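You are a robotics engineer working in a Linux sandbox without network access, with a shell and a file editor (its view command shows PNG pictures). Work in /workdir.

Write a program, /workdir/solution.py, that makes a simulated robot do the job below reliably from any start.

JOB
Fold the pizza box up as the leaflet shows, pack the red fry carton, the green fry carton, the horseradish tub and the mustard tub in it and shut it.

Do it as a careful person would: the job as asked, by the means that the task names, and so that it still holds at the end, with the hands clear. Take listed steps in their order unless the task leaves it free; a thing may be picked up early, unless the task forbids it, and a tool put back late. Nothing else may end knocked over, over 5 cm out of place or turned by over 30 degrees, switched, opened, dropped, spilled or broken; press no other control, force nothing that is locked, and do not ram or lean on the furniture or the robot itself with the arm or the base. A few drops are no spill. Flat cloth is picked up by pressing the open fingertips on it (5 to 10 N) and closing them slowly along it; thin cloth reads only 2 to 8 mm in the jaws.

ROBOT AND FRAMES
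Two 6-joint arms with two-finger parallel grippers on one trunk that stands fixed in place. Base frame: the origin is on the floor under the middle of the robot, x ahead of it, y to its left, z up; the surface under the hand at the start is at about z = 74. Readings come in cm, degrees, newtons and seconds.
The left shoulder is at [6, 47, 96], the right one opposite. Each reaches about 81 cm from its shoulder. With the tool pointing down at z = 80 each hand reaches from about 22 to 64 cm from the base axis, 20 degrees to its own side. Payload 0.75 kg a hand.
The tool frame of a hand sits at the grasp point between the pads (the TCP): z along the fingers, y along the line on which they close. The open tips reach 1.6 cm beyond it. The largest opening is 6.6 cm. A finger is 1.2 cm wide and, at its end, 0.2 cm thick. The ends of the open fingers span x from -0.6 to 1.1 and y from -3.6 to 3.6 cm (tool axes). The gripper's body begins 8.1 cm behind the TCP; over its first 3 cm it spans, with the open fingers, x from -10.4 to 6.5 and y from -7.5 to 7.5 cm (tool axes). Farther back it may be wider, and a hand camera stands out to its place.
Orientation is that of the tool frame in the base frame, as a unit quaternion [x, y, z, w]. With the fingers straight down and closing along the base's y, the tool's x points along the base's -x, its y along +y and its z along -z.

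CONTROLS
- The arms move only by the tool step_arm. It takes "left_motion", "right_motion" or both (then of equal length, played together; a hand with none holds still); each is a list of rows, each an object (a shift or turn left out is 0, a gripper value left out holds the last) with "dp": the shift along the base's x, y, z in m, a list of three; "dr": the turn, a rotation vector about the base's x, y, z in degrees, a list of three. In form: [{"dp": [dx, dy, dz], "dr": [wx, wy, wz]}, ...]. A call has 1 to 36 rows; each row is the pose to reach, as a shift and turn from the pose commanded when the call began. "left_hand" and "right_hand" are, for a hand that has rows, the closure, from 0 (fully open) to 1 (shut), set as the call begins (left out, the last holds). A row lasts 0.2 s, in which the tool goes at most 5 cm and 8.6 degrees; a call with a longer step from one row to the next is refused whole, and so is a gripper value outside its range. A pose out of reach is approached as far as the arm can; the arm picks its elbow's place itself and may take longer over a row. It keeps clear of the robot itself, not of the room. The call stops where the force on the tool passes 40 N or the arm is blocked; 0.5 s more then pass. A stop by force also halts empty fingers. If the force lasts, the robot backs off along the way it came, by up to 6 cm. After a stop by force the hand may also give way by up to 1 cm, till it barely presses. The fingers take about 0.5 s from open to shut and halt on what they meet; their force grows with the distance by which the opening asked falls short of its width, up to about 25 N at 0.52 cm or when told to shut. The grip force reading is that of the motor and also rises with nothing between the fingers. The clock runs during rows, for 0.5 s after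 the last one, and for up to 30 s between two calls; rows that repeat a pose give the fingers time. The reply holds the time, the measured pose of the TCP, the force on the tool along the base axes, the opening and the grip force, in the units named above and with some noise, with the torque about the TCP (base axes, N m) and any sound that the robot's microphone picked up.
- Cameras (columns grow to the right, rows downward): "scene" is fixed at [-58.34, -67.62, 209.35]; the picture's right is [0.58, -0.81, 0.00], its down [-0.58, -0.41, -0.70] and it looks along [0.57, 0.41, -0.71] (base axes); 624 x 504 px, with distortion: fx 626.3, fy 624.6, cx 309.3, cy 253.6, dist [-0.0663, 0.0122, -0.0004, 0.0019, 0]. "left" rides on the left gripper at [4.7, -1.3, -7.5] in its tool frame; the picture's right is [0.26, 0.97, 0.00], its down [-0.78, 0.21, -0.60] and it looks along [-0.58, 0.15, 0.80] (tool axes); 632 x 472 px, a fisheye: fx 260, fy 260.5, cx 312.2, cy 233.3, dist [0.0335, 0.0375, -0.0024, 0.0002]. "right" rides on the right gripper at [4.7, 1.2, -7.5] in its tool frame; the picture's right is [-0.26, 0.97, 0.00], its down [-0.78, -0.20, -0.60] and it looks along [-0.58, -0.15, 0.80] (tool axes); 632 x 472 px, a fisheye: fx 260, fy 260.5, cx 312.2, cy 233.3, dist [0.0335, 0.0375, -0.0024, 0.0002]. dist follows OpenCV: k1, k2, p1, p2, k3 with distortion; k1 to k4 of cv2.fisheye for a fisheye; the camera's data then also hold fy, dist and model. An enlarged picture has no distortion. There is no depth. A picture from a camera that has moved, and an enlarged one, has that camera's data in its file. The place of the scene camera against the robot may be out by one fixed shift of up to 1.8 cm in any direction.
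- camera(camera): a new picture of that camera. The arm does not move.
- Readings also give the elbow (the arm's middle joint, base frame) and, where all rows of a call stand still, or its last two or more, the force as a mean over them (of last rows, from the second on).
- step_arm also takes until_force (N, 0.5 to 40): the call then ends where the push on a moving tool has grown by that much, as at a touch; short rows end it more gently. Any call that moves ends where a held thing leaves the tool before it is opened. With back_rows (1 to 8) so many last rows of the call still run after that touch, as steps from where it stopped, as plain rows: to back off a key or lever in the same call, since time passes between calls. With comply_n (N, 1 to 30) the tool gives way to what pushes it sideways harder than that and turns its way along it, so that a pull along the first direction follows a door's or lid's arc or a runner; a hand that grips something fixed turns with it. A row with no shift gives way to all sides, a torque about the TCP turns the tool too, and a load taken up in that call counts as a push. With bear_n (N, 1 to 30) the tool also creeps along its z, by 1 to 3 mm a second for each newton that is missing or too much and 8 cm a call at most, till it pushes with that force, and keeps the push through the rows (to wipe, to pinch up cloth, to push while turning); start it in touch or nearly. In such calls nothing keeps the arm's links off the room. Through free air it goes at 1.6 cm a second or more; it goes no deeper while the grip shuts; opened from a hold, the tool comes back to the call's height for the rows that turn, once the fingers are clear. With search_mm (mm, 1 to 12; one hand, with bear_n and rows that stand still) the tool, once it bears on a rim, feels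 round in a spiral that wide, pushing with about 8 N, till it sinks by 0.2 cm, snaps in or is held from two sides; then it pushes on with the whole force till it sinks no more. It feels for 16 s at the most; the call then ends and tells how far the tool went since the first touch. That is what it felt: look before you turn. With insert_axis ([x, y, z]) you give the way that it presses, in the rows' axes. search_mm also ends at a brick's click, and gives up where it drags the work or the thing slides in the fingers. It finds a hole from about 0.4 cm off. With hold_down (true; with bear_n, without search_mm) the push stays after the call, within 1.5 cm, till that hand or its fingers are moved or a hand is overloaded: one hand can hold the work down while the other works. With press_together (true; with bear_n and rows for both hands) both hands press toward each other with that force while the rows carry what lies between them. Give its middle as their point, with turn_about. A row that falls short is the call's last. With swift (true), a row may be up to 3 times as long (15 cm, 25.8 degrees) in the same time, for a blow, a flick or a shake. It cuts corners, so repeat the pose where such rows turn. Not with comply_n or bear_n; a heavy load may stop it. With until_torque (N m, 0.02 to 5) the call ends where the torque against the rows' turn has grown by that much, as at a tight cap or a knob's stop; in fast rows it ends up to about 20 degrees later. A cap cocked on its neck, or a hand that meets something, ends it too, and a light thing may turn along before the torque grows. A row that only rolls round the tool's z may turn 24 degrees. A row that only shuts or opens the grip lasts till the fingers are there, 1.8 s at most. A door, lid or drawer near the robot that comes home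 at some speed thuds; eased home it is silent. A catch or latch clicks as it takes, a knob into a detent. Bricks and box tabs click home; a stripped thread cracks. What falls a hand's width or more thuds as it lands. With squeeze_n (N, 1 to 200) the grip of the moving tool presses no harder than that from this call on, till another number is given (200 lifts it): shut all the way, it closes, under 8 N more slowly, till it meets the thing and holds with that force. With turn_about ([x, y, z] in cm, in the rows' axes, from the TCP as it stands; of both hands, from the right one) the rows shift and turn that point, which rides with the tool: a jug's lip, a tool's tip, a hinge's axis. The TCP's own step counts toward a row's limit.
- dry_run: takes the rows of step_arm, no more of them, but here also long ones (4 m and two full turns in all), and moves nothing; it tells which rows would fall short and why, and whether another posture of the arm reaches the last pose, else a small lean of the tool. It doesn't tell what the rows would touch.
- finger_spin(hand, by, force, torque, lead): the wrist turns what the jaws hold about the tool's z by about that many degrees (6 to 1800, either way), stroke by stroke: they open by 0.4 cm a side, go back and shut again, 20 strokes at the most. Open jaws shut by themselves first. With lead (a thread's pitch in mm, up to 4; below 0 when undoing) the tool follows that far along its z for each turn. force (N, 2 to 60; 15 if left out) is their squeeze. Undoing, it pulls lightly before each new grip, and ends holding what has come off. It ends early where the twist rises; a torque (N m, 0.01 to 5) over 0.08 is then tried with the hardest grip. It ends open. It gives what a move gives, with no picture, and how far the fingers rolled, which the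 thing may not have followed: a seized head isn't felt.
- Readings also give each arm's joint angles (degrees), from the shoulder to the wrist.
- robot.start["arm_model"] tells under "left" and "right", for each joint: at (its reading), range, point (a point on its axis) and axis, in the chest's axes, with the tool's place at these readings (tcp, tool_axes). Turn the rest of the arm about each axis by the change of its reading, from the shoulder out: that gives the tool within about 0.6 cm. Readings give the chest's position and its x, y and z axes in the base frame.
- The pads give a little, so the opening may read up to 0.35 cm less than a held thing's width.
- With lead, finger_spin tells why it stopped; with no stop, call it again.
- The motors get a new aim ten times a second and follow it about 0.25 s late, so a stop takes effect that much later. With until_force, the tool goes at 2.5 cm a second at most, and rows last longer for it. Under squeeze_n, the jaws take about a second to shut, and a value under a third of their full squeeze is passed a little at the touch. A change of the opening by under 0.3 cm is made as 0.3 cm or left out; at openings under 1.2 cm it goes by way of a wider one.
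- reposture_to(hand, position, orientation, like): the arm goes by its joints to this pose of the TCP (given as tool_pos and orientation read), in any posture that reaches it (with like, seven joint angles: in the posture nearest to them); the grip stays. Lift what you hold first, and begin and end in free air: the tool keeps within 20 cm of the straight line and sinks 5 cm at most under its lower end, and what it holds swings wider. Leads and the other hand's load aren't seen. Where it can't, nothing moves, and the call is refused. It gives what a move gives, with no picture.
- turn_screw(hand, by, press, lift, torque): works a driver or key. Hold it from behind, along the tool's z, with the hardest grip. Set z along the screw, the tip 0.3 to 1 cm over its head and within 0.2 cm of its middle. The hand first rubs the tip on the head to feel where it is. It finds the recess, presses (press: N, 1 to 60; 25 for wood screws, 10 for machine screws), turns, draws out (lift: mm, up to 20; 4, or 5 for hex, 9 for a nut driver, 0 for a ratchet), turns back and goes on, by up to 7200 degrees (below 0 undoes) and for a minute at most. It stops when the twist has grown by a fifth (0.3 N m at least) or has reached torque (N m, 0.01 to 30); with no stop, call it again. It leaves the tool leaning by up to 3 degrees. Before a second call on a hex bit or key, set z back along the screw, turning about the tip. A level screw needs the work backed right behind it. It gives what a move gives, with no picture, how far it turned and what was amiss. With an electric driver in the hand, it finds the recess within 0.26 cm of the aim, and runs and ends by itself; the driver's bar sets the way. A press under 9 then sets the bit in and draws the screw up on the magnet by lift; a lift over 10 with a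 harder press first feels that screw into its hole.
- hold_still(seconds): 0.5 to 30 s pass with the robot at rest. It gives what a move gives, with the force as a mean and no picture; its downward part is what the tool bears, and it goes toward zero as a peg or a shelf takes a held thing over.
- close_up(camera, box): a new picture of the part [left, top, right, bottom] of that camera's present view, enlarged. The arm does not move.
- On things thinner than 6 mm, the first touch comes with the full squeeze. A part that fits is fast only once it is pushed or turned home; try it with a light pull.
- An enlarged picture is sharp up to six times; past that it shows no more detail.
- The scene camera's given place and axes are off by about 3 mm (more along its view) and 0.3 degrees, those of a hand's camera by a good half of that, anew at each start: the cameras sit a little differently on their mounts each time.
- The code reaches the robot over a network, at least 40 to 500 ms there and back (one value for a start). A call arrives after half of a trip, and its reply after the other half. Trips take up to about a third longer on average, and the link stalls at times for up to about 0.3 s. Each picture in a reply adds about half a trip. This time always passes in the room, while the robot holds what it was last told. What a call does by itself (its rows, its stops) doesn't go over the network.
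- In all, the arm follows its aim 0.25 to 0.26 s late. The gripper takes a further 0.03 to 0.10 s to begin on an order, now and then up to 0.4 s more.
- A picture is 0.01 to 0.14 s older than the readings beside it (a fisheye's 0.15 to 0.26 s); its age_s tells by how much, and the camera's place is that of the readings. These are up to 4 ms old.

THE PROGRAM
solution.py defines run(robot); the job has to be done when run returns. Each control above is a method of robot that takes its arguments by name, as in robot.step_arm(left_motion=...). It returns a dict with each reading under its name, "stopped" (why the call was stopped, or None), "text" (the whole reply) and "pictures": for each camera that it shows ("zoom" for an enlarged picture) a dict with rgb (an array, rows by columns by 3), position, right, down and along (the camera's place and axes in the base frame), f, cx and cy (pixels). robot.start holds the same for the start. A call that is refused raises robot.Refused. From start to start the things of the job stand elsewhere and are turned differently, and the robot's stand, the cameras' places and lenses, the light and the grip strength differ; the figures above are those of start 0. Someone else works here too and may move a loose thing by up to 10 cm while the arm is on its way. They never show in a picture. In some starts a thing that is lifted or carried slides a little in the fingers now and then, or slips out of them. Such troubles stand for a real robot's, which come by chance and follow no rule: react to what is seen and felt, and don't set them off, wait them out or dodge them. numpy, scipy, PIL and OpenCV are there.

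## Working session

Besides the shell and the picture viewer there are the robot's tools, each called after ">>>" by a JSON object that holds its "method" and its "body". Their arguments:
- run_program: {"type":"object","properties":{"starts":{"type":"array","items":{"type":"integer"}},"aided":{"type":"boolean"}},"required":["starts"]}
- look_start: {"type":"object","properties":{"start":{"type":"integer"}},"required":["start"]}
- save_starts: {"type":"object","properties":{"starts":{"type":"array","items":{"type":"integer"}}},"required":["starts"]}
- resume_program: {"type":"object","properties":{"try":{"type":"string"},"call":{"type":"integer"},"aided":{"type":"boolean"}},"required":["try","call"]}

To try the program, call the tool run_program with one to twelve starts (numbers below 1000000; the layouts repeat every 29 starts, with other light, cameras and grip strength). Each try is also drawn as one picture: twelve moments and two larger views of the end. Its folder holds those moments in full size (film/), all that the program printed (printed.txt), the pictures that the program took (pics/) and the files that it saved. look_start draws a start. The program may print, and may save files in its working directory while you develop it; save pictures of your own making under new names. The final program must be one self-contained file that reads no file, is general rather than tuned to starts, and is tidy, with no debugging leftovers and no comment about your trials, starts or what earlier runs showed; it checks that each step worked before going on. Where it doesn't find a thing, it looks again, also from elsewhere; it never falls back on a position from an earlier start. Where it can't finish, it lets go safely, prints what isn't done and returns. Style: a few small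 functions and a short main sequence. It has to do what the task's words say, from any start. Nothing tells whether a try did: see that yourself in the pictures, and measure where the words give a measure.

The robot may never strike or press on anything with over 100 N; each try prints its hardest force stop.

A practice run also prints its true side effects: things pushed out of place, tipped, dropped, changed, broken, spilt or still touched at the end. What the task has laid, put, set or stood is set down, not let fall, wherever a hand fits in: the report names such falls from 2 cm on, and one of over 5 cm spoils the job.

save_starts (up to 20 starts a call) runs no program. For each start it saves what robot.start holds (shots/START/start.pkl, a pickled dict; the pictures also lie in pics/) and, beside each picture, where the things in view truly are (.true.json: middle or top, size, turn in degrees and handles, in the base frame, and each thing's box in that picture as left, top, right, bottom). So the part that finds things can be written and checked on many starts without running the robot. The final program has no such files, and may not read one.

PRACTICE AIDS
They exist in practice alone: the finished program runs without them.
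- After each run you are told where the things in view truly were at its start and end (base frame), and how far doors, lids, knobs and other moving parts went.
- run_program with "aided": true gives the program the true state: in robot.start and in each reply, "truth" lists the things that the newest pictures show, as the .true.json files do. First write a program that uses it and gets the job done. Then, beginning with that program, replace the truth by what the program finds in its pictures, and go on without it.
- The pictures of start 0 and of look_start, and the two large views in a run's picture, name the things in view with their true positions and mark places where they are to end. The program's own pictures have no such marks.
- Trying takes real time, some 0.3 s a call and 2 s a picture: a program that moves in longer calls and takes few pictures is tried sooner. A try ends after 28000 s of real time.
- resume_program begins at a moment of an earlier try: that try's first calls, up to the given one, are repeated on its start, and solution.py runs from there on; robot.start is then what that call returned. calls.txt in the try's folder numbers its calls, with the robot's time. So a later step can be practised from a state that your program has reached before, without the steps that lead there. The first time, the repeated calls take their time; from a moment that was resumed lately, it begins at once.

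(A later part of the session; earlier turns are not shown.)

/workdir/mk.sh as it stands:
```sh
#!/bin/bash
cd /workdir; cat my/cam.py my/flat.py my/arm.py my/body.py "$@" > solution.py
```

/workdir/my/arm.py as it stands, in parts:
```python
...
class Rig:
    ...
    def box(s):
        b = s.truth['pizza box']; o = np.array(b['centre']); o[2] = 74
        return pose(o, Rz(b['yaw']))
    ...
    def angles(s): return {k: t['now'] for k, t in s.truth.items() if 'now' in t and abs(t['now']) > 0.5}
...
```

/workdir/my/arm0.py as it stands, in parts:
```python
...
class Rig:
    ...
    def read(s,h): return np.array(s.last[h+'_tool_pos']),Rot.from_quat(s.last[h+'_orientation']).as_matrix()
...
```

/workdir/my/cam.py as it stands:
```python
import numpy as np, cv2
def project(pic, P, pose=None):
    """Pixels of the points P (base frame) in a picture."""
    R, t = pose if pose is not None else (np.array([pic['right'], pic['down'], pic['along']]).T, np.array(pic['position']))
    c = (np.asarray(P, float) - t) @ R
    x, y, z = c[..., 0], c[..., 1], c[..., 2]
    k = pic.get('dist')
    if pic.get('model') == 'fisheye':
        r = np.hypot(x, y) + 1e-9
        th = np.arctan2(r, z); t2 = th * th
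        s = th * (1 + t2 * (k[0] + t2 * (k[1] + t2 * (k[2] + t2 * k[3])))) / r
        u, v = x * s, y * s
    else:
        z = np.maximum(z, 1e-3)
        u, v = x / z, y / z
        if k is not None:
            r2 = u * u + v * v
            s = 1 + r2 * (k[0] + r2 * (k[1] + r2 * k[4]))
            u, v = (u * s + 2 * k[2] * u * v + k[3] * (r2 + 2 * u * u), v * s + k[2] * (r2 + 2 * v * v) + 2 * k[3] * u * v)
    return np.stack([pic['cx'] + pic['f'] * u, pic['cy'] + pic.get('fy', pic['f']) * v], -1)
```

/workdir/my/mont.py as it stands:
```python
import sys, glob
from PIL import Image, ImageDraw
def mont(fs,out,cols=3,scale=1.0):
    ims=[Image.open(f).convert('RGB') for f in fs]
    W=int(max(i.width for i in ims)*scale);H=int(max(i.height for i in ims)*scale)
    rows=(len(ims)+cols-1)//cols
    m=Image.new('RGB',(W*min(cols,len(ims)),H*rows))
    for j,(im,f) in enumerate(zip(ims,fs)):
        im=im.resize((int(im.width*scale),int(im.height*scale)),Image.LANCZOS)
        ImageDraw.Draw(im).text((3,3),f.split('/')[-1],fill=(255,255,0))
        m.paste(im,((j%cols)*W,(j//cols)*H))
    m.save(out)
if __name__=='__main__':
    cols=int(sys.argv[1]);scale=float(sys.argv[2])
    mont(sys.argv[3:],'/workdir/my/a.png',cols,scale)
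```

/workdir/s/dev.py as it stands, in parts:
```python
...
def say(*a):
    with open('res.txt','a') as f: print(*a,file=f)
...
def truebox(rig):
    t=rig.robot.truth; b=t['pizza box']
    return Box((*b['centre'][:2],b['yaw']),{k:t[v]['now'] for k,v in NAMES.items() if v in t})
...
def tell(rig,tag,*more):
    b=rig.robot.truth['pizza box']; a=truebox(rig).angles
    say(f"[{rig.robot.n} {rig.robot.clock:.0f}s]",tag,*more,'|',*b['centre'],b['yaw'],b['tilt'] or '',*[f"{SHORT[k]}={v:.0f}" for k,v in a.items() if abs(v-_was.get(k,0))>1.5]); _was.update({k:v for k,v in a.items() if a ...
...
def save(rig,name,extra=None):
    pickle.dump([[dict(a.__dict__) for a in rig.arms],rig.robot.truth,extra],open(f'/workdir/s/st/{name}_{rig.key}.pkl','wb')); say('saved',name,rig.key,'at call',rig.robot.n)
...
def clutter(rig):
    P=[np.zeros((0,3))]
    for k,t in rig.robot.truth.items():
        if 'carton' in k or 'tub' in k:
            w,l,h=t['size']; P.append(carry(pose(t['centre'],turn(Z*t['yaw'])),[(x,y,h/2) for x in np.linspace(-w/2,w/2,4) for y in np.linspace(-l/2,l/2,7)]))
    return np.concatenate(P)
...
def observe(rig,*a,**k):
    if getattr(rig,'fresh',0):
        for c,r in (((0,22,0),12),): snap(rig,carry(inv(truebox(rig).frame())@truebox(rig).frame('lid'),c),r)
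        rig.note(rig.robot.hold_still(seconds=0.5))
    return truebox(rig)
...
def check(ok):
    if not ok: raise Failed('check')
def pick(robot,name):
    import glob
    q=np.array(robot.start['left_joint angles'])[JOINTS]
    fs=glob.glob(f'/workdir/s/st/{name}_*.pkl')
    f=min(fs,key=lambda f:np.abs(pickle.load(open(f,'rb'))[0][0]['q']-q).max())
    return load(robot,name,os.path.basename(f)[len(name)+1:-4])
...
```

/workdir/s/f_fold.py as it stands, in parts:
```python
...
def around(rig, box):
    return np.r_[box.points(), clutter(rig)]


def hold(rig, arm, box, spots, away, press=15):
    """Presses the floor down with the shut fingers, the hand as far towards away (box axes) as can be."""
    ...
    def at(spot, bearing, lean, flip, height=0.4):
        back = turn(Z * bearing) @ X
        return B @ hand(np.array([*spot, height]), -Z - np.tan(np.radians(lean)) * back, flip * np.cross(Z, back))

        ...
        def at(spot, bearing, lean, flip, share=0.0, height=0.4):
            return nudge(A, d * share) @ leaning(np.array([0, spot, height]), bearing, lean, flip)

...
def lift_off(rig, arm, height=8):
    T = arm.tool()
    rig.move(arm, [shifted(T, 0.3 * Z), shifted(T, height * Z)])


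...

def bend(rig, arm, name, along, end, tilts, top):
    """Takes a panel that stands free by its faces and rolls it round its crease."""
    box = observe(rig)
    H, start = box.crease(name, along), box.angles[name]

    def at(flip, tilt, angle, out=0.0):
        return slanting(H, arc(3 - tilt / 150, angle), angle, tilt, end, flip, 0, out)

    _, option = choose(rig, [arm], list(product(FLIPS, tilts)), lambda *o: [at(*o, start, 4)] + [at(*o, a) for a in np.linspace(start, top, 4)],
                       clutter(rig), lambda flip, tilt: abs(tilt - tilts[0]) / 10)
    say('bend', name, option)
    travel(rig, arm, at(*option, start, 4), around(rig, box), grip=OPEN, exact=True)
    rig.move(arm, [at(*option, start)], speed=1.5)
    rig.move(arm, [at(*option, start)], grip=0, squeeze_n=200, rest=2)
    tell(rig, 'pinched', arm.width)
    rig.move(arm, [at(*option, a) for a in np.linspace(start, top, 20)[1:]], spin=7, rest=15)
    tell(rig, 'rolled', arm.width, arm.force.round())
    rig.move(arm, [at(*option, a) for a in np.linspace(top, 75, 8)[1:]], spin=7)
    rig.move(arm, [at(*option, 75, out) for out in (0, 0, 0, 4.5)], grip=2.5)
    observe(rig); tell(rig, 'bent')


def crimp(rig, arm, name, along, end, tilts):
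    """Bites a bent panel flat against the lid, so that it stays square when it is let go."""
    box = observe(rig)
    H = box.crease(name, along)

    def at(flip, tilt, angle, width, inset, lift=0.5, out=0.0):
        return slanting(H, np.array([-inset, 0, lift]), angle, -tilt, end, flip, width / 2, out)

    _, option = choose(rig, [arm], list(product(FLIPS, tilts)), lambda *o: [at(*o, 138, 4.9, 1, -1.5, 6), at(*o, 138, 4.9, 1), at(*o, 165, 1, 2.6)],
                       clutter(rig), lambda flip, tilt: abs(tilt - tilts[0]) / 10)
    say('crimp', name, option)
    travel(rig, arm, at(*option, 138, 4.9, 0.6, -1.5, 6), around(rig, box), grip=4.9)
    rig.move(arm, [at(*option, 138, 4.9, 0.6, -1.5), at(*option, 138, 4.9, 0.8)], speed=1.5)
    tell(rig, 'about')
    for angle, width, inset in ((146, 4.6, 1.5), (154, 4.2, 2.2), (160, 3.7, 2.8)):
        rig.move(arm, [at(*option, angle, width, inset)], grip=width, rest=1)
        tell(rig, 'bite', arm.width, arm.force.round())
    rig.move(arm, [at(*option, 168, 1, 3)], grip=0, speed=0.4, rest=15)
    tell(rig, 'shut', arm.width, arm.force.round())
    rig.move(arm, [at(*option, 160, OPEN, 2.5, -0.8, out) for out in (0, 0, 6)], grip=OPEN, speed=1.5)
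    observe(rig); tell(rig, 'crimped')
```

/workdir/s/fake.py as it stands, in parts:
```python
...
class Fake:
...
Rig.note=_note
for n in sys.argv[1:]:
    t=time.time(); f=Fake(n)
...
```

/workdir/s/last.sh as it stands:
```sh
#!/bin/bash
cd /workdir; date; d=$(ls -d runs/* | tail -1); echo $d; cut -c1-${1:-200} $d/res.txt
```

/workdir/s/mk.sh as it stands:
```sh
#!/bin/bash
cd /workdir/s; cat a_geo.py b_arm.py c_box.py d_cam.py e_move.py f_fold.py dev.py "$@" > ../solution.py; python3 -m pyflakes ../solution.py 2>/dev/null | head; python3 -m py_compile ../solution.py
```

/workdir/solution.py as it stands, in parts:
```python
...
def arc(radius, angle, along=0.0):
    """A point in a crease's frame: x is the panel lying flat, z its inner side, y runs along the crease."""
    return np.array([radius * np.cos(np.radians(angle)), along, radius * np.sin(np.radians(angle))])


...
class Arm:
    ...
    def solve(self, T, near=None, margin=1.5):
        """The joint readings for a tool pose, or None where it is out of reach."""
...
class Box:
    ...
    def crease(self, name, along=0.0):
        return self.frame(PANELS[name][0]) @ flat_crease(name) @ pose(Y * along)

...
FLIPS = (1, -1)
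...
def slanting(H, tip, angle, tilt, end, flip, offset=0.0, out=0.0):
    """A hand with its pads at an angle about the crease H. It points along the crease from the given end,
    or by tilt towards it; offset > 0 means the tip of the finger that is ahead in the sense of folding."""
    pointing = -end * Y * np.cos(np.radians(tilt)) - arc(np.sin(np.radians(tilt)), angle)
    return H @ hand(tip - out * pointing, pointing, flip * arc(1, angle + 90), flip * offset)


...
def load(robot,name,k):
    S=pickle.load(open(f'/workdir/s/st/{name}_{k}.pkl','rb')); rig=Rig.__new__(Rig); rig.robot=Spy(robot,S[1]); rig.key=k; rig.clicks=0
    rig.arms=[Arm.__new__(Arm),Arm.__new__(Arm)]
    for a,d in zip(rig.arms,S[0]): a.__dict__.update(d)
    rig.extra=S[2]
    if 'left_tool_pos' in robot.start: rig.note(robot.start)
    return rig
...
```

```bash
cd /workdir; awk '($1>=4 && $1<=12) || ($1>=29 && $1<=38)' runs/065_start10/log.txt | sed 's/l \[.*| r/r/' | cut -c1-200; python3 my/mont.py 2 1 $(ls runs/065_start10/pics/*zoom.png | tail -4)
```

```text
4 440.0 r [ 25.8  -17.88  87.32] e[-0.   0.2  0.1  0.3  0.4  0.8] F[1. 2. 4.] w4.87 | 
5 441.1 r [ 25.74 -18.18  87.06] e[-0.1 -0.  -0.1 -0.  -0.1  0.2] F[1. 2. 4.] w4.87 | 
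6 442.1 r [ 25.85 -18.19  87.15] e[ 0.  -0.1 -0.  -0.2  0.  -0.5] F[ 1. -1. -7.] w4.87 | 
7 444.2 r [ 27.35 -11.68  86.7 ] e[ 0.1 -0.1 -0.1 -0.1  0.   0.4] F[-1. -3. -6.] w4.87 | 
8 445.4 r [ 28.08 -11.52  86.84] e[-0.3  0.1 -0.   0.3 -0.3  1.1] F[-4. -0. -5.] w4.59 | 
9 446.6 r [ 28.89 -11.38  86.84] e[-0.5  0.2 -0.  -0.  -0.4  1.4] F[-4. -2. -5.] w4.2 | 
10 447.8 r [ 29.63 -11.46  86.69] e[-0.6  0.2 -0.1 -0.  -0.   1.5] F[-4. -1. -6.] w3.72 | 
11 452.3 r [ 30.65 -12.44  85.4 ] e[-0.3 -0.1 -0.3 -0.2  0.6  0.3] F[-6. -4.  4.] w0.45 | 
12 454.5 r [ 27.82 -16.79  89.37] e[-0.1  0.1  0.   0.4 -0.1  0.3] F[ 3.  4. -6.] w6.61 | 
29 482.4 r [ 48.14 -13.79  91.4 ] e[-0.1 -0.2 -0.1 -0.2  0.8  0.4] F[ 9.  5. -2.] w2.49 | 
30 488.9 r [ 50.55 -18.17  85.81] e[-0.  -0.1 -0.  -0.1  0.2  0.2] F[-1.  1.  3.] w4.87 | 
31 489.9 r [ 50.61 -18.13  85.67] e[ 0.  -0.1 -0.2 -0.   0.2 -0.4] F[ 5.  0. -2.] w4.87 | 
32 491.0 r [ 50.6  -17.96  85.98] e[ 0.   0.1  0.1  0.2 -0.3  0.4] F[-0. -1. -3.] w4.87 | 
33 492.8 r [ 48.37 -11.6   86.01] e[-0.  -0.1 -0.2 -0.3  0.6 -0.1] F[10.  3. -6.] w4.9 | 
34 494.0 r [ 47.58 -11.62  86.29] e[ 0.2 -0.2 -0.1 -0.2  0.4 -0.7] F[12.  4. -7.] w4.59 | 
35 495.2 r [ 46.39 -11.47  86.21] e[-0.  -0.1 -0.3 -0.5  0.2 -0.3] F[11.  3. -5.] w4.2 | 
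36 496.5 r [ 45.49 -11.57  86.13] e[-0.1 -0.1 -0.3 -0.1  0.6 -0.2] F[12.  4. -5.] w3.7 | 
37 500.9 r [ 45.17 -12.26  85.49] e[ 0.3 -0.2  0.  -0.1  0.  -0.8] F[ 8.  2. -3.] w0.0 | 
38 503.1 r [ 48.65 -16.5   88.28] e[-0.2 -0.  -0.2 -0.3  0.3 -0.2] F[ 1.  1. -6.] w6.58 | 
```

View /workdir/my/a.png

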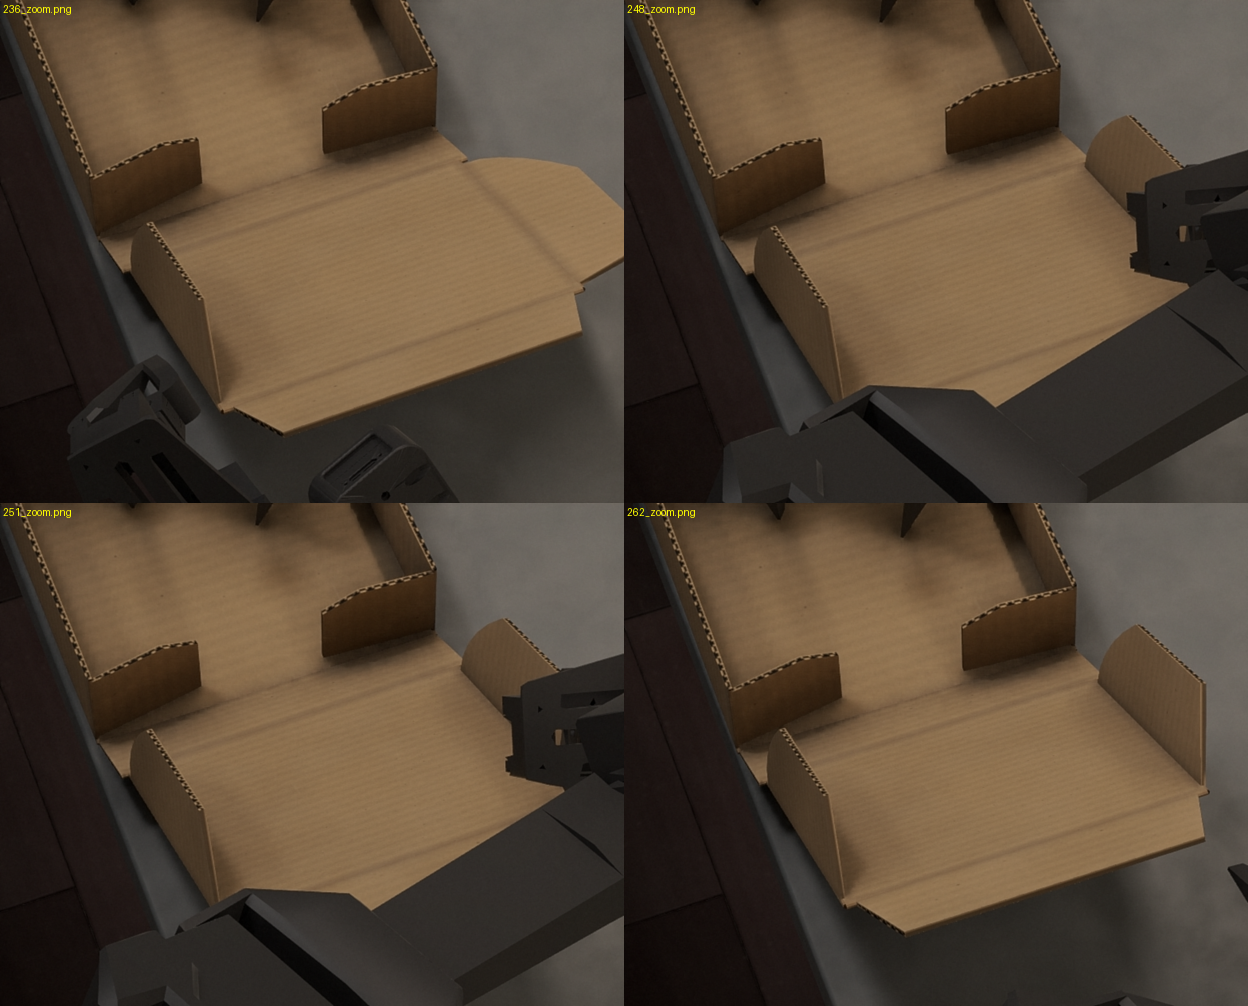

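```bash
cd /workdir/s; python3 - <<'E'
s=open('f_fold.py').read()
s=s.replace("inset, lift=0.5, out=0.0","inset, lift=2.0, out=0.0")
s=s.replace("at(*option, 138, 4.9, 0.6, -1.5, 6), around(rig, box), grip=4.9)","at(*option, 138, 5.2, 0.9, -1.8, 6), around(rig, box), grip=5.2)")
s=s.replace("[at(*option, 138, 4.9, 0.6, -1.5), at(*option, 138, 4.9, 0.8)], speed=1.5)\n    tell(rig, 'about')","[at(*option, 138, 5.2, 0.9, -1.8), at(*option, 138, 5.2, 1.0)], speed=1.5)\n    observe(rig); tell(rig, 'about')")
s=s.replace("((146, 4.6, 1.5), (154, 4.2, 2.2), (160, 3.7, 2.8))","((146, 4.7, 1.5), (154, 4.2, 2.2), (160, 3.7, 2.8))")
s=s.replace("tell(rig, 'bite'","observe(rig); tell(rig, 'bite'")
open('f_fold.py','w').write(s)
E
cat > x2.py <<'E'
def main(robot):
    rig=pick(robot,'w-1'); L,R=rig.arms
    def held(x=None):
        if x is not None or L.adrift or not L.push.any():
            if x is None: lift_off(rig,L,2)
            hold(rig,L,observe(rig),[(0,-2),(0,-3)],-Y); tell(rig,'held')
    rig.steady=held; rig.fresh=1
    for s in (-1,):
        held(); crimp(rig,R,('wing',s),4.4*s,s,(35,25,15,5,0)); check(truebox(rig).angles['wing',s]>80)
    save(rig,'w')
    held(); bend(rig,R,'flap',0,-1,(90,75,60,45,105,120,135),120); save(rig,'fb')
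    held(); crimp(rig,R,'flap',0,-1,(90,80,70,100,110,120,60))
    observe(rig); tell(rig,'end'); save(rig,'p')
E
./mk.sh x2.py
```

```text
(no output)
```

>>> {"method": "resume_program", "body": {"try": "065_start10", "call": 206, "aided": true}}

```text
start 10: the program ran to its end; ended at 513 s after 22 calls; force stops 0; side effects: fry box is still touched; picture: runs/066_start10/film.png
truly, at the start (base frame, cm): pizza box middle [39.8, 7.1, 74.1], turned 174.0 degrees; red fry carton middle [46.9, -33.6, 75.2], turned -67.0 degrees; pizza box inside top [39.8, 7.0, 74.3], turned 174.0 degrees; green fry carton middle [64.3, -25.5, 75.2], turned -145.0 degrees; horseradish tub middle [37.9, 39.4, 75.3], turned 161.0 degrees; mustard tub middle [61.9, 28.0, 75.3], turned 138.0 degrees; pizza box lid middle [37.2, -16.9, 74.1], turned to 0.0 degrees (shut 90.0, open 0.0); pizza box right lid wing middle [26.4, -16.0, 74.1], turned to 0.0 degrees (shut 90.0, open 0.0); pizza box back wall middle [38.4, -5.1, 74.1], turned to -0.0 degrees (shut 90.0, open 0.0); pizza box right back ear middle [26.7, -3.8, 74.1], turned to 0.0 degrees (shut 90.0, open 0.0); pizza box right front ear middle [29.4, 20.6, 74.1], turned to -0.0 degrees (shut 90.0, open 0.0); pizza box lid flap middle [35.9, -28.1, 74.1], turned to 0.0 degrees (shut 90.0, open 0.0); pizza box right side middle [28.0, 8.4, 74.1], turned to -0.0 degrees (shut 90.0, open 0.0); pizza box left lid wing middle [47.8, -18.4, 74.1], turned to 0.0 degrees (shut 90.0, open 0.0); pizza box front wall middle [41.1, 19.4, 74.1], turned to -0.0 degrees (shut 90.0, open 0.0); pizza box wall top middle [41.5, 22.3, 74.1], turned to -0.0 degrees (shut 90.0, open 0.0)
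truly, at the end (base frame, cm): pizza box middle [37.2, 13.9, 74.1], turned 177.0 degrees; red fry carton middle [46.9, -33.6, 75.2], turned -67.0 degrees; pizza box inside top [37.2, 13.8, 74.3], turned 177.0 degrees; green fry carton middle [64.3, -25.5, 75.2], turned -145.0 degrees; horseradish tub middle [37.9, 39.4, 75.3], turned 161.0 degrees; mustard tub middle [61.9, 28.0, 75.3], turned 138.0 degrees; pizza box inner wall middle [37.6, 22.9, 76.9], turned to 97.8 degrees (shut 90.0, open 0.0); pizza box front wall middle [37.6, 23.6, 76.8], turned to 89.5 degrees (shut 90.0, open 0.0); pizza box wall top middle [37.6, 23.3, 79.5], turned to 81.3 degrees (shut 90.0, open 0.0); pizza box left side middle [46.4, 13.5, 76.8], turned to 88.8 degrees (shut 90.0, open 0.0); pizza box right side middle [28.1, 14.4, 76.8], turned to 90.5 degrees (shut 90.0, open 0.0); pizza box left lid wing middle [45.6, -6.8, 84.6], turned to 70.4 degrees (shut 90.0, open 0.0); pizza box lid flap middle [35.7, -16.5, 89.5], turned to -3.1 degrees (shut 90.0, open 0.0); pizza box left back ear middle [43.0, 4.5, 76.9], turned to 92.8 degrees (shut 90.0, open 0.0); pizza box right back ear middle [30.5, 5.4, 76.8], turned to 100.1 degrees (shut 90.0, open 0.0); pizza box back wall middle [36.6, 2.2, 75.8], turned to 37.2 degrees (shut 90.0, open 0.0)
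truly, parts that move: pizza box lid turns from 90 (shut) to 0 (open) degrees: 0 at the start, -6.3 to 0.2 on the way, 0.2 at the end; pizza box right lid wing turns from 90 (shut) to 0 (open) degrees: 0 at the start, 0 to 172 on the way, 98.9 at the end; pizza box back wall turns from 90 (shut) to 0 (open) degrees: -0 at the start, -0 to 37.2 on the way, 37.2 at the end; pizza box right back ear turns from 90 (shut) to 0 (open) degrees: 0 at the start, 0 to 100.2 on the way, 100.1 at the end; pizza box right front ear turns from 90 (shut) to 0 (open) degrees: -0 at the start, -0 to -0 on the way, -0 at the end; pizza box lid flap turns from 90 (shut) to 0 (open) degrees: 0 at the start, -9.5 to 2.9 on the way, -3.1 at the end; pizza box right side turns from 90 (shut) to 0 (open) degrees: -0 at the start, -0 to 90.6 on the way, 90.5 at the end; pizza box left lid wing turns from 90 (shut) to 0 (open) degrees: 0 at the start, 0 to 125.9 on the way, 70.4 at the end
```

```bash
/workdir/s/last.sh
```

```text
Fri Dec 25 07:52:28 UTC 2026
runs/066_start10
crimp ('wing', -1) (-1, 25)
[9 498s] about | 37.6 14.2 74.1 -179.0  front=90 top=81 inner=98 back=36 flap=-3 S+=90 W+=99 FE+=90 BE+=100 S-=89 W-=70 FE-=90 BE-=93
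[12 500s] bite 4.68 [10.  3. -6.] | 37.6 14.2 74.1 -180.0  W-=74
[15 503s] bite 4.2 [13.  3. -6.] | 37.5 14.1 74.1 180.0  W-=83
[18 505s] bite 3.72 [12.  3. -5.] | 37.3 14.0 74.1 178.0  W-=88
[19 510s] shut 0.0 [10.  4. -5.] | 37.2 13.9 74.1 177.0  W-=70
[22 513s] crimped | 37.2 13.9 74.1 177.0 
ERROR Failed('check') [('main', 870), ('check', 849)]
```

```bash
cd /workdir/s; python3 - <<'E'
s=open('f_fold.py').read()
s=s.replace("((146, 4.7, 1.5), (154, 4.2, 2.2), (160, 3.7, 2.8))","((146, 4.7, 1.7), (154, 4.2, 3), (160, 3.8, 4.6))")
s=s.replace("at(*option, 168, 1, 3)], grip=0, speed=0.4","at(*option, 168, 1, 4.2)], grip=0, speed=0.4")
s=s.replace("at(*o, 165, 1, 2.6)]","at(*o, 165, 1, 4.5)]")
s=s.replace("observe(rig); tell(rig, 'bite'","tell(rig, 'bite'").replace("observe(rig); tell(rig, 'about')","tell(rig, 'about')")
open('f_fold.py','w').write(s)
s=open('x2.py').read()
s=s.replace("if x is None: lift_off","lift_off").replace("[(0,-2),(0,-3)],-Y)","[(0,6)],-0.3*Y,20)").replace("rig.fresh=1\n","held(0); rig.fresh=1\n")
open('x2.py','w').write(s)
E
./mk.sh x2.py
```

```text
(no output)
```

>>> {"method": "resume_program", "body": {"try": "065_start10", "call": 206, "aided": true}}

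```text
start 10: the program ran to its end; ended at 513 s after 19 calls; force stops 0; side effects: fry box is still touched; picture: runs/067_start10/film.png
truly, at the start (base frame, cm): pizza box middle [39.8, 7.1, 74.1], turned 174.0 degrees; red fry carton middle [46.9, -33.6, 75.2], turned -67.0 degrees; pizza box inside top [39.8, 7.0, 74.3], turned 174.0 degrees; green fry carton middle [64.3, -25.5, 75.2], turned -145.0 degrees; horseradish tub middle [37.9, 39.4, 75.3], turned 161.0 degrees; mustard tub middle [61.9, 28.0, 75.3], turned 138.0 degrees; pizza box lid middle [37.2, -16.9, 74.1], turned to 0.0 degrees (shut 90.0, open 0.0); pizza box right lid wing middle [26.4, -16.0, 74.1], turned to 0.0 degrees (shut 90.0, open 0.0); pizza box back wall middle [38.4, -5.1, 74.1], turned to -0.0 degrees (shut 90.0, open 0.0); pizza box right back ear middle [26.7, -3.8, 74.1], turned to 0.0 degrees (shut 90.0, open 0.0); pizza box right front ear middle [29.4, 20.6, 74.1], turned to -0.0 degrees (shut 90.0, open 0.0); pizza box lid flap middle [35.9, -28.1, 74.1], turned to 0.0 degrees (shut 90.0, open 0.0); pizza box right side middle [28.0, 8.4, 74.1], turned to -0.0 degrees (shut 90.0, open 0.0); pizza box left lid wing middle [47.8, -18.4, 74.1], turned to 0.0 degrees (shut 90.0, open 0.0); pizza box front wall middle [41.1, 19.4, 74.1], turned to -0.0 degrees (shut 90.0, open 0.0); pizza box wall top middle [41.5, 22.3, 74.1], turned to -0.0 degrees (shut 90.0, open 0.0)
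truly, at the end (base frame, cm): pizza box middle [37.6, 14.2, 74.1], turned -180.0 degrees; red fry carton middle [46.9, -33.6, 75.2], turned -67.0 degrees; pizza box inside top [37.6, 14.1, 74.3], turned -180.0 degrees; green fry carton middle [64.3, -25.5, 75.2], turned -145.0 degrees; horseradish tub middle [37.9, 39.4, 75.3], turned 161.0 degrees; mustard tub middle [61.9, 28.0, 75.3], turned 138.0 degrees; pizza box back wall middle [37.7, 2.4, 75.7], turned to 35.9 degrees (shut 90.0, open 0.0); pizza box left back ear middle [43.9, 5.1, 76.9], turned to 92.9 degrees (shut 90.0, open 0.0); pizza box right back ear middle [31.4, 5.4, 76.8], turned to 100.1 degrees (shut 90.0, open 0.0); pizza box lid flap middle [37.7, -16.9, 88.5], turned to -1.2 degrees (shut 90.0, open 0.0); pizza box left side middle [46.9, 14.2, 76.8], turned to 88.8 degrees (shut 90.0, open 0.0); pizza box right side middle [28.5, 14.2, 76.8], turned to 90.5 degrees (shut 90.0, open 0.0); pizza box left lid wing middle [46.1, -6.5, 84.2], turned to 97.6 degrees (shut 90.0, open 0.0); pizza box inner wall middle [37.6, 23.2, 76.9], turned to 97.8 degrees (shut 90.0, open 0.0); pizza box lid middle [37.7, -7.4, 82.3], turned to -2.3 degrees (shut 90.0, open 0.0); pizza box front wall middle [37.6, 23.9, 76.8], turned to 89.5 degrees (shut 90.0, open 0.0)
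truly, parts that move: pizza box lid turns from 90 (shut) to 0 (open) degrees: 0 at the start, -6.6 to 0 on the way, -2.3 at the end; pizza box right lid wing turns from 90 (shut) to 0 (open) degrees: 0 at the start, 0 to 0 on the way, 0 at the end; pizza box back wall turns from 90 (shut) to 0 (open) degrees: -0 at the start, -0 to 43.3 on the way, 35.9 at the end; pizza box right back ear turns from 90 (shut) to 0 (open) degrees: 0 at the start, 0 to 100.1 on the way, 100.1 at the end; pizza box right front ear turns from 90 (shut) to 0 (open) degrees: -0 at the start, -0 to -0 on the way, -0 at the end; pizza box lid flap turns from 90 (shut) to 0 (open) degrees: 0 at the start, -3.5 to 0 on the way, -1.2 at the end; pizza box right side turns from 90 (shut) to 0 (open) degrees: -0 at the start, -0 to 90.6 on the way, 90.5 at the end; pizza box left lid wing turns from 90 (shut) to 0 (open) degrees: 0 at the start, 0 to 172 on the way, 97.6 at the end
```

```bash
/workdir/s/last.sh
```

```text
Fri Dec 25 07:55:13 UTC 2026
runs/067_start10
hold ((0, 6), 240, 15, 1)
[4 488s] held | 37.6 14.2 74.1 -180.0  front=90 top=81 inner=98 back=36 lid=-3 flap=-3 S+=91 W+=99 FE+=90 BE+=100 S-=89 W-=70 FE-=90 BE-=93
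crimp ('wing', -1) (-1, 25)
[10 499s] about | 37.6 14.2 74.1 -180.0  back=40 W-=72
[11 501s] bite 4.7 [13.  6. -6.] | 37.6 14.2 74.1 -180.0  lid=-1 W-=92
[12 502s] bite 4.31 [12.  3. -5.] | 37.6 14.2 74.1 -180.0  W-=117
[13 504s] bite 3.86 [13.  4. -0.] | 37.6 14.2 74.1 -180.0  W-=135
[14 508s] shut 0.9 [-3. -3.  0.] | 37.6 14.2 74.1 -180.0  back=43 lid=-7 W-=172
[17 511s] crimped | 37.6 14.2 74.1 -180.0  back=36 lid=-2 flap=-1 W-=98
saved w 40_7 at call 17
ERROR Failed('no posture reaches the work') [('main', 872), ('bend', 730), ('choose', 382)]
```

```bash
cd /workdir/s; cat > t.py <<'E'
exec(open('/workdir/solution.py').read())
class F: start={}; Refused=Exception
rig=load(F,'w','40_7'); L,R=rig.arms; box=truebox(rig); H=box.crease('flap')
for flip in FLIPS:
  for tilt in (90,70,50,110,130):
    print(flip,tilt,*[(lambda q: None if q is None else q.round().astype(int))(R.solve(slanting(H,arc(2.5,a),a,tilt,-1,flip,0,o),margin=4)) for a,o in ((0,4),(0,0),(40,0),(80,0),(100,0),(120,0))])
E
python3 t.py
```

```text
1 90 [ 17  11 124  71  56 -36] [ 22  16 123  77  51 -39] [ 40  15 100  12  54  31] [ 54  38  64 -17  96  54] [ 58  57  38 -29 120  51] None
1 70 [ 25   1 141 105  36 -60] [ 30   9 136 114  35 -67] [ 48   8 114 -11  33  55] [ 61  30  81 -33  80  63] [ 64  45  63 -41 101  57] [ 66  61  44 -52 119  46]
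1 50 None None [ 58   7 123 -66  28 114] [ 67  26  96 -52  70  80] [ 70  38  82 -55  87  68] [ 71  50  70 -62 102  56]
1 110 [ 15  25 104  57  77 -25] [ 20  27 105  60  72 -27] [35 27 85 22 78 23] [ 48  51  44  -4 115  51] None None
1 130 [ 17  41  80  50  98 -18] [ 21  40  86  52  93 -20] [ 32  41  67  28 100  22] None None None
-1 90 [ 17  11 125  72  55 143] [ 23  15 124  77  51 140] [  41   15  101   12   54 -149] [  55   38   65  -17   96 -126] [  59   56   40  -28  120 -128] None
-1 70 [ 26   1 142 106  36 119] [ 31   9 137 116  35 112] [  49    7  115  -12   33 -123] [  61   30   82  -33   80 -116] [  65   44   64  -40  101 -122] [  67   60   46  -52  119 -133]
-1 50 None None [ 59   7 124 -67  28 -64] [ 68  25  97 -53  69 -99] [  70   37   83  -55   87 -111] [  72   49   72  -61  101 -123]
-1 110 [ 15  24 105  57  77 154] [ 20  26 107  60  72 153] [  35   26   86   22   77 -156] [  48   50   46   -3  115 -129] None None
-1 130 [ 17  40  82  50  98 162] [ 21  39  87  52  93 160] [  32   40   68   29  100 -158] None None None
```

```bash
cd /workdir/s; cat > x2.py <<'E'
def main(robot):
    rig=pick(robot,'w'); L,R=rig.arms
    def held(x=None):
        if x is not None or L.adrift or not L.push.any():
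            lift_off(rig,L,2)
            hold(rig,L,observe(rig),[(0,-3)],-Y); tell(rig,'held')
    rig.steady=held; held(0); rig.fresh=1
    held(); bend(rig,R,'flap',0,-1,(70,80,60,90),118); save(rig,'fb')
    held(); crimp(rig,R,'flap',0,-1,(90,80,70,100,110,120,60))
    observe(rig); tell(rig,'end'); save(rig,'p')
E
./mk.sh x2.py; cat > off.py <<'E'
"""offline run of solution.main from a saved state"""
import sys
src=open('/workdir/s/fake.py').read(); exec(src[:src.index('for n in sys.argv')])
def pick(robot,name):
    rig=load(robot,name,sys.argv[1]); robot.rig=rig; return rig
f=Fake(10); f.start={}
try: main(f); print('ok')
except Failed as e:
    import traceback; print('FAILED',e,[(x.name,x.lineno) for x in traceback.extract_tb(e.__traceback__)][1:])
E
python3 off.py 40_7; rm -f res.txt; tail -3 ../runs/067_start10/calls.txt
```

```text
hold ((0, -3), 240, 15, 1)
bend flap (1, 70)
crimp flap (1, 90)
ok
223 511.1 s hold_still
224 511.4 s close_up
225 512.5 s hold_still
```

>>> {"method": "resume_program", "body": {"try": "067_start10", "call": 223, "aided": true}}

```text
start 10: the program ran to its end; ended at 521 s after 8 calls; force stops 0; side effects: fry box is still touched; fry box inner is still touched; picture: runs/068_start10/film.png
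truly, at the start (base frame, cm): pizza box middle [39.8, 7.1, 74.1], turned 174.0 degrees; red fry carton middle [46.9, -33.6, 75.2], turned -67.0 degrees; pizza box inside top [39.8, 7.0, 74.3], turned 174.0 degrees; green fry carton middle [64.3, -25.5, 75.2], turned -145.0 degrees; horseradish tub middle [37.9, 39.4, 75.3], turned 161.0 degrees; mustard tub middle [61.9, 28.0, 75.3], turned 138.0 degrees; pizza box lid middle [37.2, -16.9, 74.1], turned to 0.0 degrees (shut 90.0, open 0.0); pizza box right lid wing middle [26.4, -16.0, 74.1], turned to 0.0 degrees (shut 90.0, open 0.0); pizza box back wall middle [38.4, -5.1, 74.1], turned to -0.0 degrees (shut 90.0, open 0.0); pizza box right back ear middle [26.7, -3.8, 74.1], turned to 0.0 degrees (shut 90.0, open 0.0); pizza box right front ear middle [29.4, 20.6, 74.1], turned to -0.0 degrees (shut 90.0, open 0.0); pizza box lid flap middle [35.9, -28.1, 74.1], turned to 0.0 degrees (shut 90.0, open 0.0); pizza box right side middle [28.0, 8.4, 74.1], turned to -0.0 degrees (shut 90.0, open 0.0); pizza box left lid wing middle [47.8, -18.4, 74.1], turned to 0.0 degrees (shut 90.0, open 0.0); pizza box front wall middle [41.1, 19.4, 74.1], turned to -0.0 degrees (shut 90.0, open 0.0); pizza box wall top middle [41.5, 22.3, 74.1], turned to -0.0 degrees (shut 90.0, open 0.0)
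truly, at the end (base frame, cm): pizza box middle [37.5, 14.7, 74.1], turned 179.0 degrees; red fry carton middle [46.9, -33.6, 75.2], turned -67.0 degrees; pizza box inside top [37.5, 14.6, 74.3], turned 179.0 degrees; green fry carton middle [64.3, -25.5, 75.2], turned -145.0 degrees; horseradish tub middle [37.9, 39.4, 75.3], turned 161.0 degrees; mustard tub middle [61.9, 28.0, 75.3], turned 138.0 degrees; pizza box inner wall middle [37.6, 23.7, 76.9], turned to 97.8 degrees (shut 90.0, open 0.0); pizza box front wall middle [37.6, 24.4, 76.8], turned to 89.5 degrees (shut 90.0, open 0.0); pizza box wall top middle [37.6, 24.1, 79.5], turned to 81.3 degrees (shut 90.0, open 0.0); pizza box left side middle [46.7, 14.6, 76.8], turned to 88.8 degrees (shut 90.0, open 0.0); pizza box right side middle [28.3, 14.8, 76.8], turned to 90.5 degrees (shut 90.0, open 0.0); pizza box lid flap middle [37.1, -16.6, 88.1], turned to -1.2 degrees (shut 90.0, open 0.0); pizza box left lid wing middle [45.6, -6.3, 84.0], turned to 97.6 degrees (shut 90.0, open 0.0); pizza box right back ear middle [31.1, 6.0, 76.8], turned to 100.0 degrees (shut 90.0, open 0.0); pizza box left back ear middle [43.6, 5.5, 76.9], turned to 92.8 degrees (shut 90.0, open 0.0); pizza box back wall middle [37.3, 2.9, 75.7], turned to 34.5 degrees (shut 90.0, open 0.0)
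truly, parts that move: pizza box lid turns from 90 (shut) to 0 (open) degrees: 0 at the start, -6.6 to 0 on the way, -2.2 at the end; pizza box right lid wing turns from 90 (shut) to 0 (open) degrees: 0 at the start, 0 to 0 on the way, 0 at the end; pizza box back wall turns from 90 (shut) to 0 (open) degrees: -0 at the start, -0 to 43.3 on the way, 34.5 at the end; pizza box right back ear turns from 90 (shut) to 0 (open) degrees: 0 at the start, 0 to 100.1 on the way, 100 at the end; pizza box right front ear turns from 90 (shut) to 0 (open) degrees: -0 at the start, -0 to -0 on the way, -0 at the end; pizza box lid flap turns from 90 (shut) to 0 (open) degrees: 0 at the start, -3.5 to 0 on the way, -1.2 at the end; pizza box right side turns from 90 (shut) to 0 (open) degrees: -0 at the start, -0 to 90.6 on the way, 90.5 at the end; pizza box left lid wing turns from 90 (shut) to 0 (open) degrees: 0 at the start, 0 to 172 on the way, 97.6 at the end
```

```bash
/workdir/s/last.sh
```

```text
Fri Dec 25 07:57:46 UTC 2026
runs/068_start10
hold ((0, -3), 240, 15, 1)
[5 520s] held | 37.5 14.7 74.1 179.0  front=90 top=81 inner=98 back=34 lid=-2 S+=90 W+=99 FE+=90 BE+=100 S-=89 W-=98 FE-=90 BE-=93
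ERROR Failed('no posture reaches the work') [('main', 869), ('bend', 730), ('choose', 382)]
```

```bash
cd /workdir/s; python3 - <<'E'
s=open('f_fold.py').read()
s=s.replace("def bend(rig, arm, name, along, end, tilts, top):","def bend(rig, arm, name, alongs, end, tilts, top):")
s=s.replace("""    H, start = box.crease(name, along), box.angles[name]

    def at(flip, tilt, angle, out=0.0):
        return slanting(H, arc(3 - tilt / 150, angle), angle""","""    H, start = box.crease(name), box.angles[name]

    def at(flip, tilt, along, angle, out=0.0):
        return slanting(H, arc(3 - tilt / 150, angle, along), angle""")
s=s.replace("list(product(FLIPS, tilts)), lambda *o: [at(*o, start, 4)]","list(product(FLIPS, tilts, alongs)), lambda *o: [at(*o, start, 4)]")
s=s.replace("""                       clutter(rig), lambda flip, tilt: abs(tilt - tilts[0]) / 10)
    say('bend'""","""                       clutter(rig), lambda flip, tilt, along: abs(tilt - tilts[0]) / 10 + abs(along - alongs[0]) / 3)
    say('bend'""")
open('f_fold.py','w').write(s)
s=open('x2.py').read()
s=s.replace("[(0,-3)]","[(0,-1)]").replace("'flap',0,-1,(70,80,60,90),118","'flap',(0,-2,-4),-1,(70,80,75,65,60,90),116")
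open('x2.py','w').write(s)
E
./mk.sh x2.py; python3 off.py 40_7; rm -f res.txt
```

```text
hold ((0, -1), 240, 15, 1)
bend flap (1, 70, 0)
crimp flap (1, 90)
ok
```

>>> {"method": "resume_program", "body": {"try": "067_start10", "call": 223, "aided": true}}

```text
start 10: the program ran to its end; ended at 571 s after 34 calls; force stops 0; side effects: fry box is still touched; picture: runs/069_start10/film.png
truly, at the start (base frame, cm): pizza box middle [39.8, 7.1, 74.1], turned 174.0 degrees; red fry carton middle [46.9, -33.6, 75.2], turned -67.0 degrees; pizza box inside top [39.8, 7.0, 74.3], turned 174.0 degrees; green fry carton middle [64.3, -25.5, 75.2], turned -145.0 degrees; horseradish tub middle [37.9, 39.4, 75.3], turned 161.0 degrees; mustard tub middle [61.9, 28.0, 75.3], turned 138.0 degrees; pizza box lid middle [37.2, -16.9, 74.1], turned to 0.0 degrees (shut 90.0, open 0.0); pizza box right lid wing middle [26.4, -16.0, 74.1], turned to 0.0 degrees (shut 90.0, open 0.0); pizza box back wall middle [38.4, -5.1, 74.1], turned to -0.0 degrees (shut 90.0, open 0.0); pizza box right back ear middle [26.7, -3.8, 74.1], turned to 0.0 degrees (shut 90.0, open 0.0); pizza box right front ear middle [29.4, 20.6, 74.1], turned to -0.0 degrees (shut 90.0, open 0.0); pizza box lid flap middle [35.9, -28.1, 74.1], turned to 0.0 degrees (shut 90.0, open 0.0); pizza box right side middle [28.0, 8.4, 74.1], turned to -0.0 degrees (shut 90.0, open 0.0); pizza box left lid wing middle [47.8, -18.4, 74.1], turned to 0.0 degrees (shut 90.0, open 0.0); pizza box front wall middle [41.1, 19.4, 74.1], turned to -0.0 degrees (shut 90.0, open 0.0); pizza box wall top middle [41.5, 22.3, 74.1], turned to -0.0 degrees (shut 90.0, open 0.0)
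truly, at the end (base frame, cm): pizza box middle [37.6, 14.4, 74.1], turned 179.0 degrees; red fry carton middle [46.9, -33.6, 75.2], turned -67.0 degrees; pizza box inside top [37.6, 14.2, 74.3], turned 179.0 degrees; green fry carton middle [64.3, -25.5, 75.2], turned -145.0 degrees; horseradish tub middle [37.9, 39.4, 75.3], turned 161.0 degrees; mustard tub middle [61.9, 28.0, 75.3], turned 138.0 degrees; pizza box lid flap middle [37.3, -14.7, 87.3], turned to 98.8 degrees (shut 90.0, open 0.0); pizza box inner wall middle [37.6, 23.3, 76.9], turned to 97.8 degrees (shut 90.0, open 0.0); pizza box wall top middle [37.6, 23.7, 79.5], turned to 81.4 degrees (shut 90.0, open 0.0); pizza box left side middle [46.8, 14.3, 76.8], turned to 88.8 degrees (shut 90.0, open 0.0); pizza box right side middle [28.4, 14.4, 76.8], turned to 90.5 degrees (shut 90.0, open 0.0); pizza box left front ear middle [43.9, 23.6, 76.9], turned to 89.6 degrees (shut 90.0, open 0.0); pizza box right back ear middle [31.2, 5.6, 76.8], turned to 100.0 degrees (shut 90.0, open 0.0); pizza box left back ear middle [43.8, 5.1, 76.9], turned to 92.8 degrees (shut 90.0, open 0.0); pizza box back wall middle [37.5, 2.6, 75.8], turned to 37.1 degrees (shut 90.0, open 0.0); pizza box lid middle [37.4, -7.7, 81.4], turned to -10.8 degrees (shut 90.0, open 0.0)
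truly, parts that move: pizza box lid turns from 90 (shut) to 0 (open) degrees: 0 at the start, -23.2 to 0.7 on the way, -10.8 at the end; pizza box right lid wing turns from 90 (shut) to 0 (open) degrees: 0 at the start, 0 to 98.8 on the way, 98.8 at the end; pizza box back wall turns from 90 (shut) to 0 (open) degrees: -0 at the start, -0 to 37.7 on the way, 37.1 at the end; pizza box right back ear turns from 90 (shut) to 0 (open) degrees: 0 at the start, 0 to 100.1 on the way, 100 at the end; pizza box right front ear turns from 90 (shut) to 0 (open) degrees: -0 at the start, -0 to -0 on the way, -0 at the end; pizza box lid flap turns from 90 (shut) to 0 (open) degrees: 0 at the start, -1.6 to 172 on the way, 98.8 at the end; pizza box right side turns from 90 (shut) to 0 (open) degrees: -0 at the start, -0 to 90.5 on the way, 90.5 at the end; pizza box left lid wing turns from 90 (shut) to 0 (open) degrees: 0 at the start, 0 to 97.6 on the way, 97.6 at the end
```

```bash
/workdir/s/last.sh
```

```text
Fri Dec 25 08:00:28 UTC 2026
runs/069_start10
hold ((0, -1), 240, 15, 1)
[5 520s] held | 37.5 14.4 74.1 180.0  front=90 top=81 inner=98 back=35 lid=-2 S+=90 W+=99 FE+=90 BE+=100 S-=89 W-=98 FE-=90 BE-=93
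bend flap (1, 70, 0)
[14 532s] pinched 0.17 | 37.5 14.4 74.1 180.0  flap=-2
[15 539s] rolled 0.2 [ -5. -13.   2.] | 37.5 14.4 74.1 180.0  lid=0 flap=113
[19 544s] bent | 37.5 14.4 74.1 180.0  back=33 flap=63
saved fb 40_7 at call 19
crimp flap (1, 90)
[25 559s] about | 37.5 14.4 74.1 180.0  back=38
[26 560s] bite 4.7 [ 4.  1. -6.] | 37.5 14.4 74.1 180.0  flap=70
[27 561s] bite 4.23 [-1. -2. -4.] | 37.6 14.4 74.1 180.0  flap=102
[28 562s] bite 3.89 [-2. -4. -2.] | 37.6 14.4 74.1 180.0  flap=130
[29 566s] shut 0.73 [-1. -4. -0.] | 37.6 14.4 74.1 179.0  lid=-23 flap=172
[32 570s] crimped | 37.6 14.4 74.1 179.0  lid=-11 flap=99
[34 571s] end | 37.6 14.4 74.1 179.0 
saved p 40_7 at call 34
```

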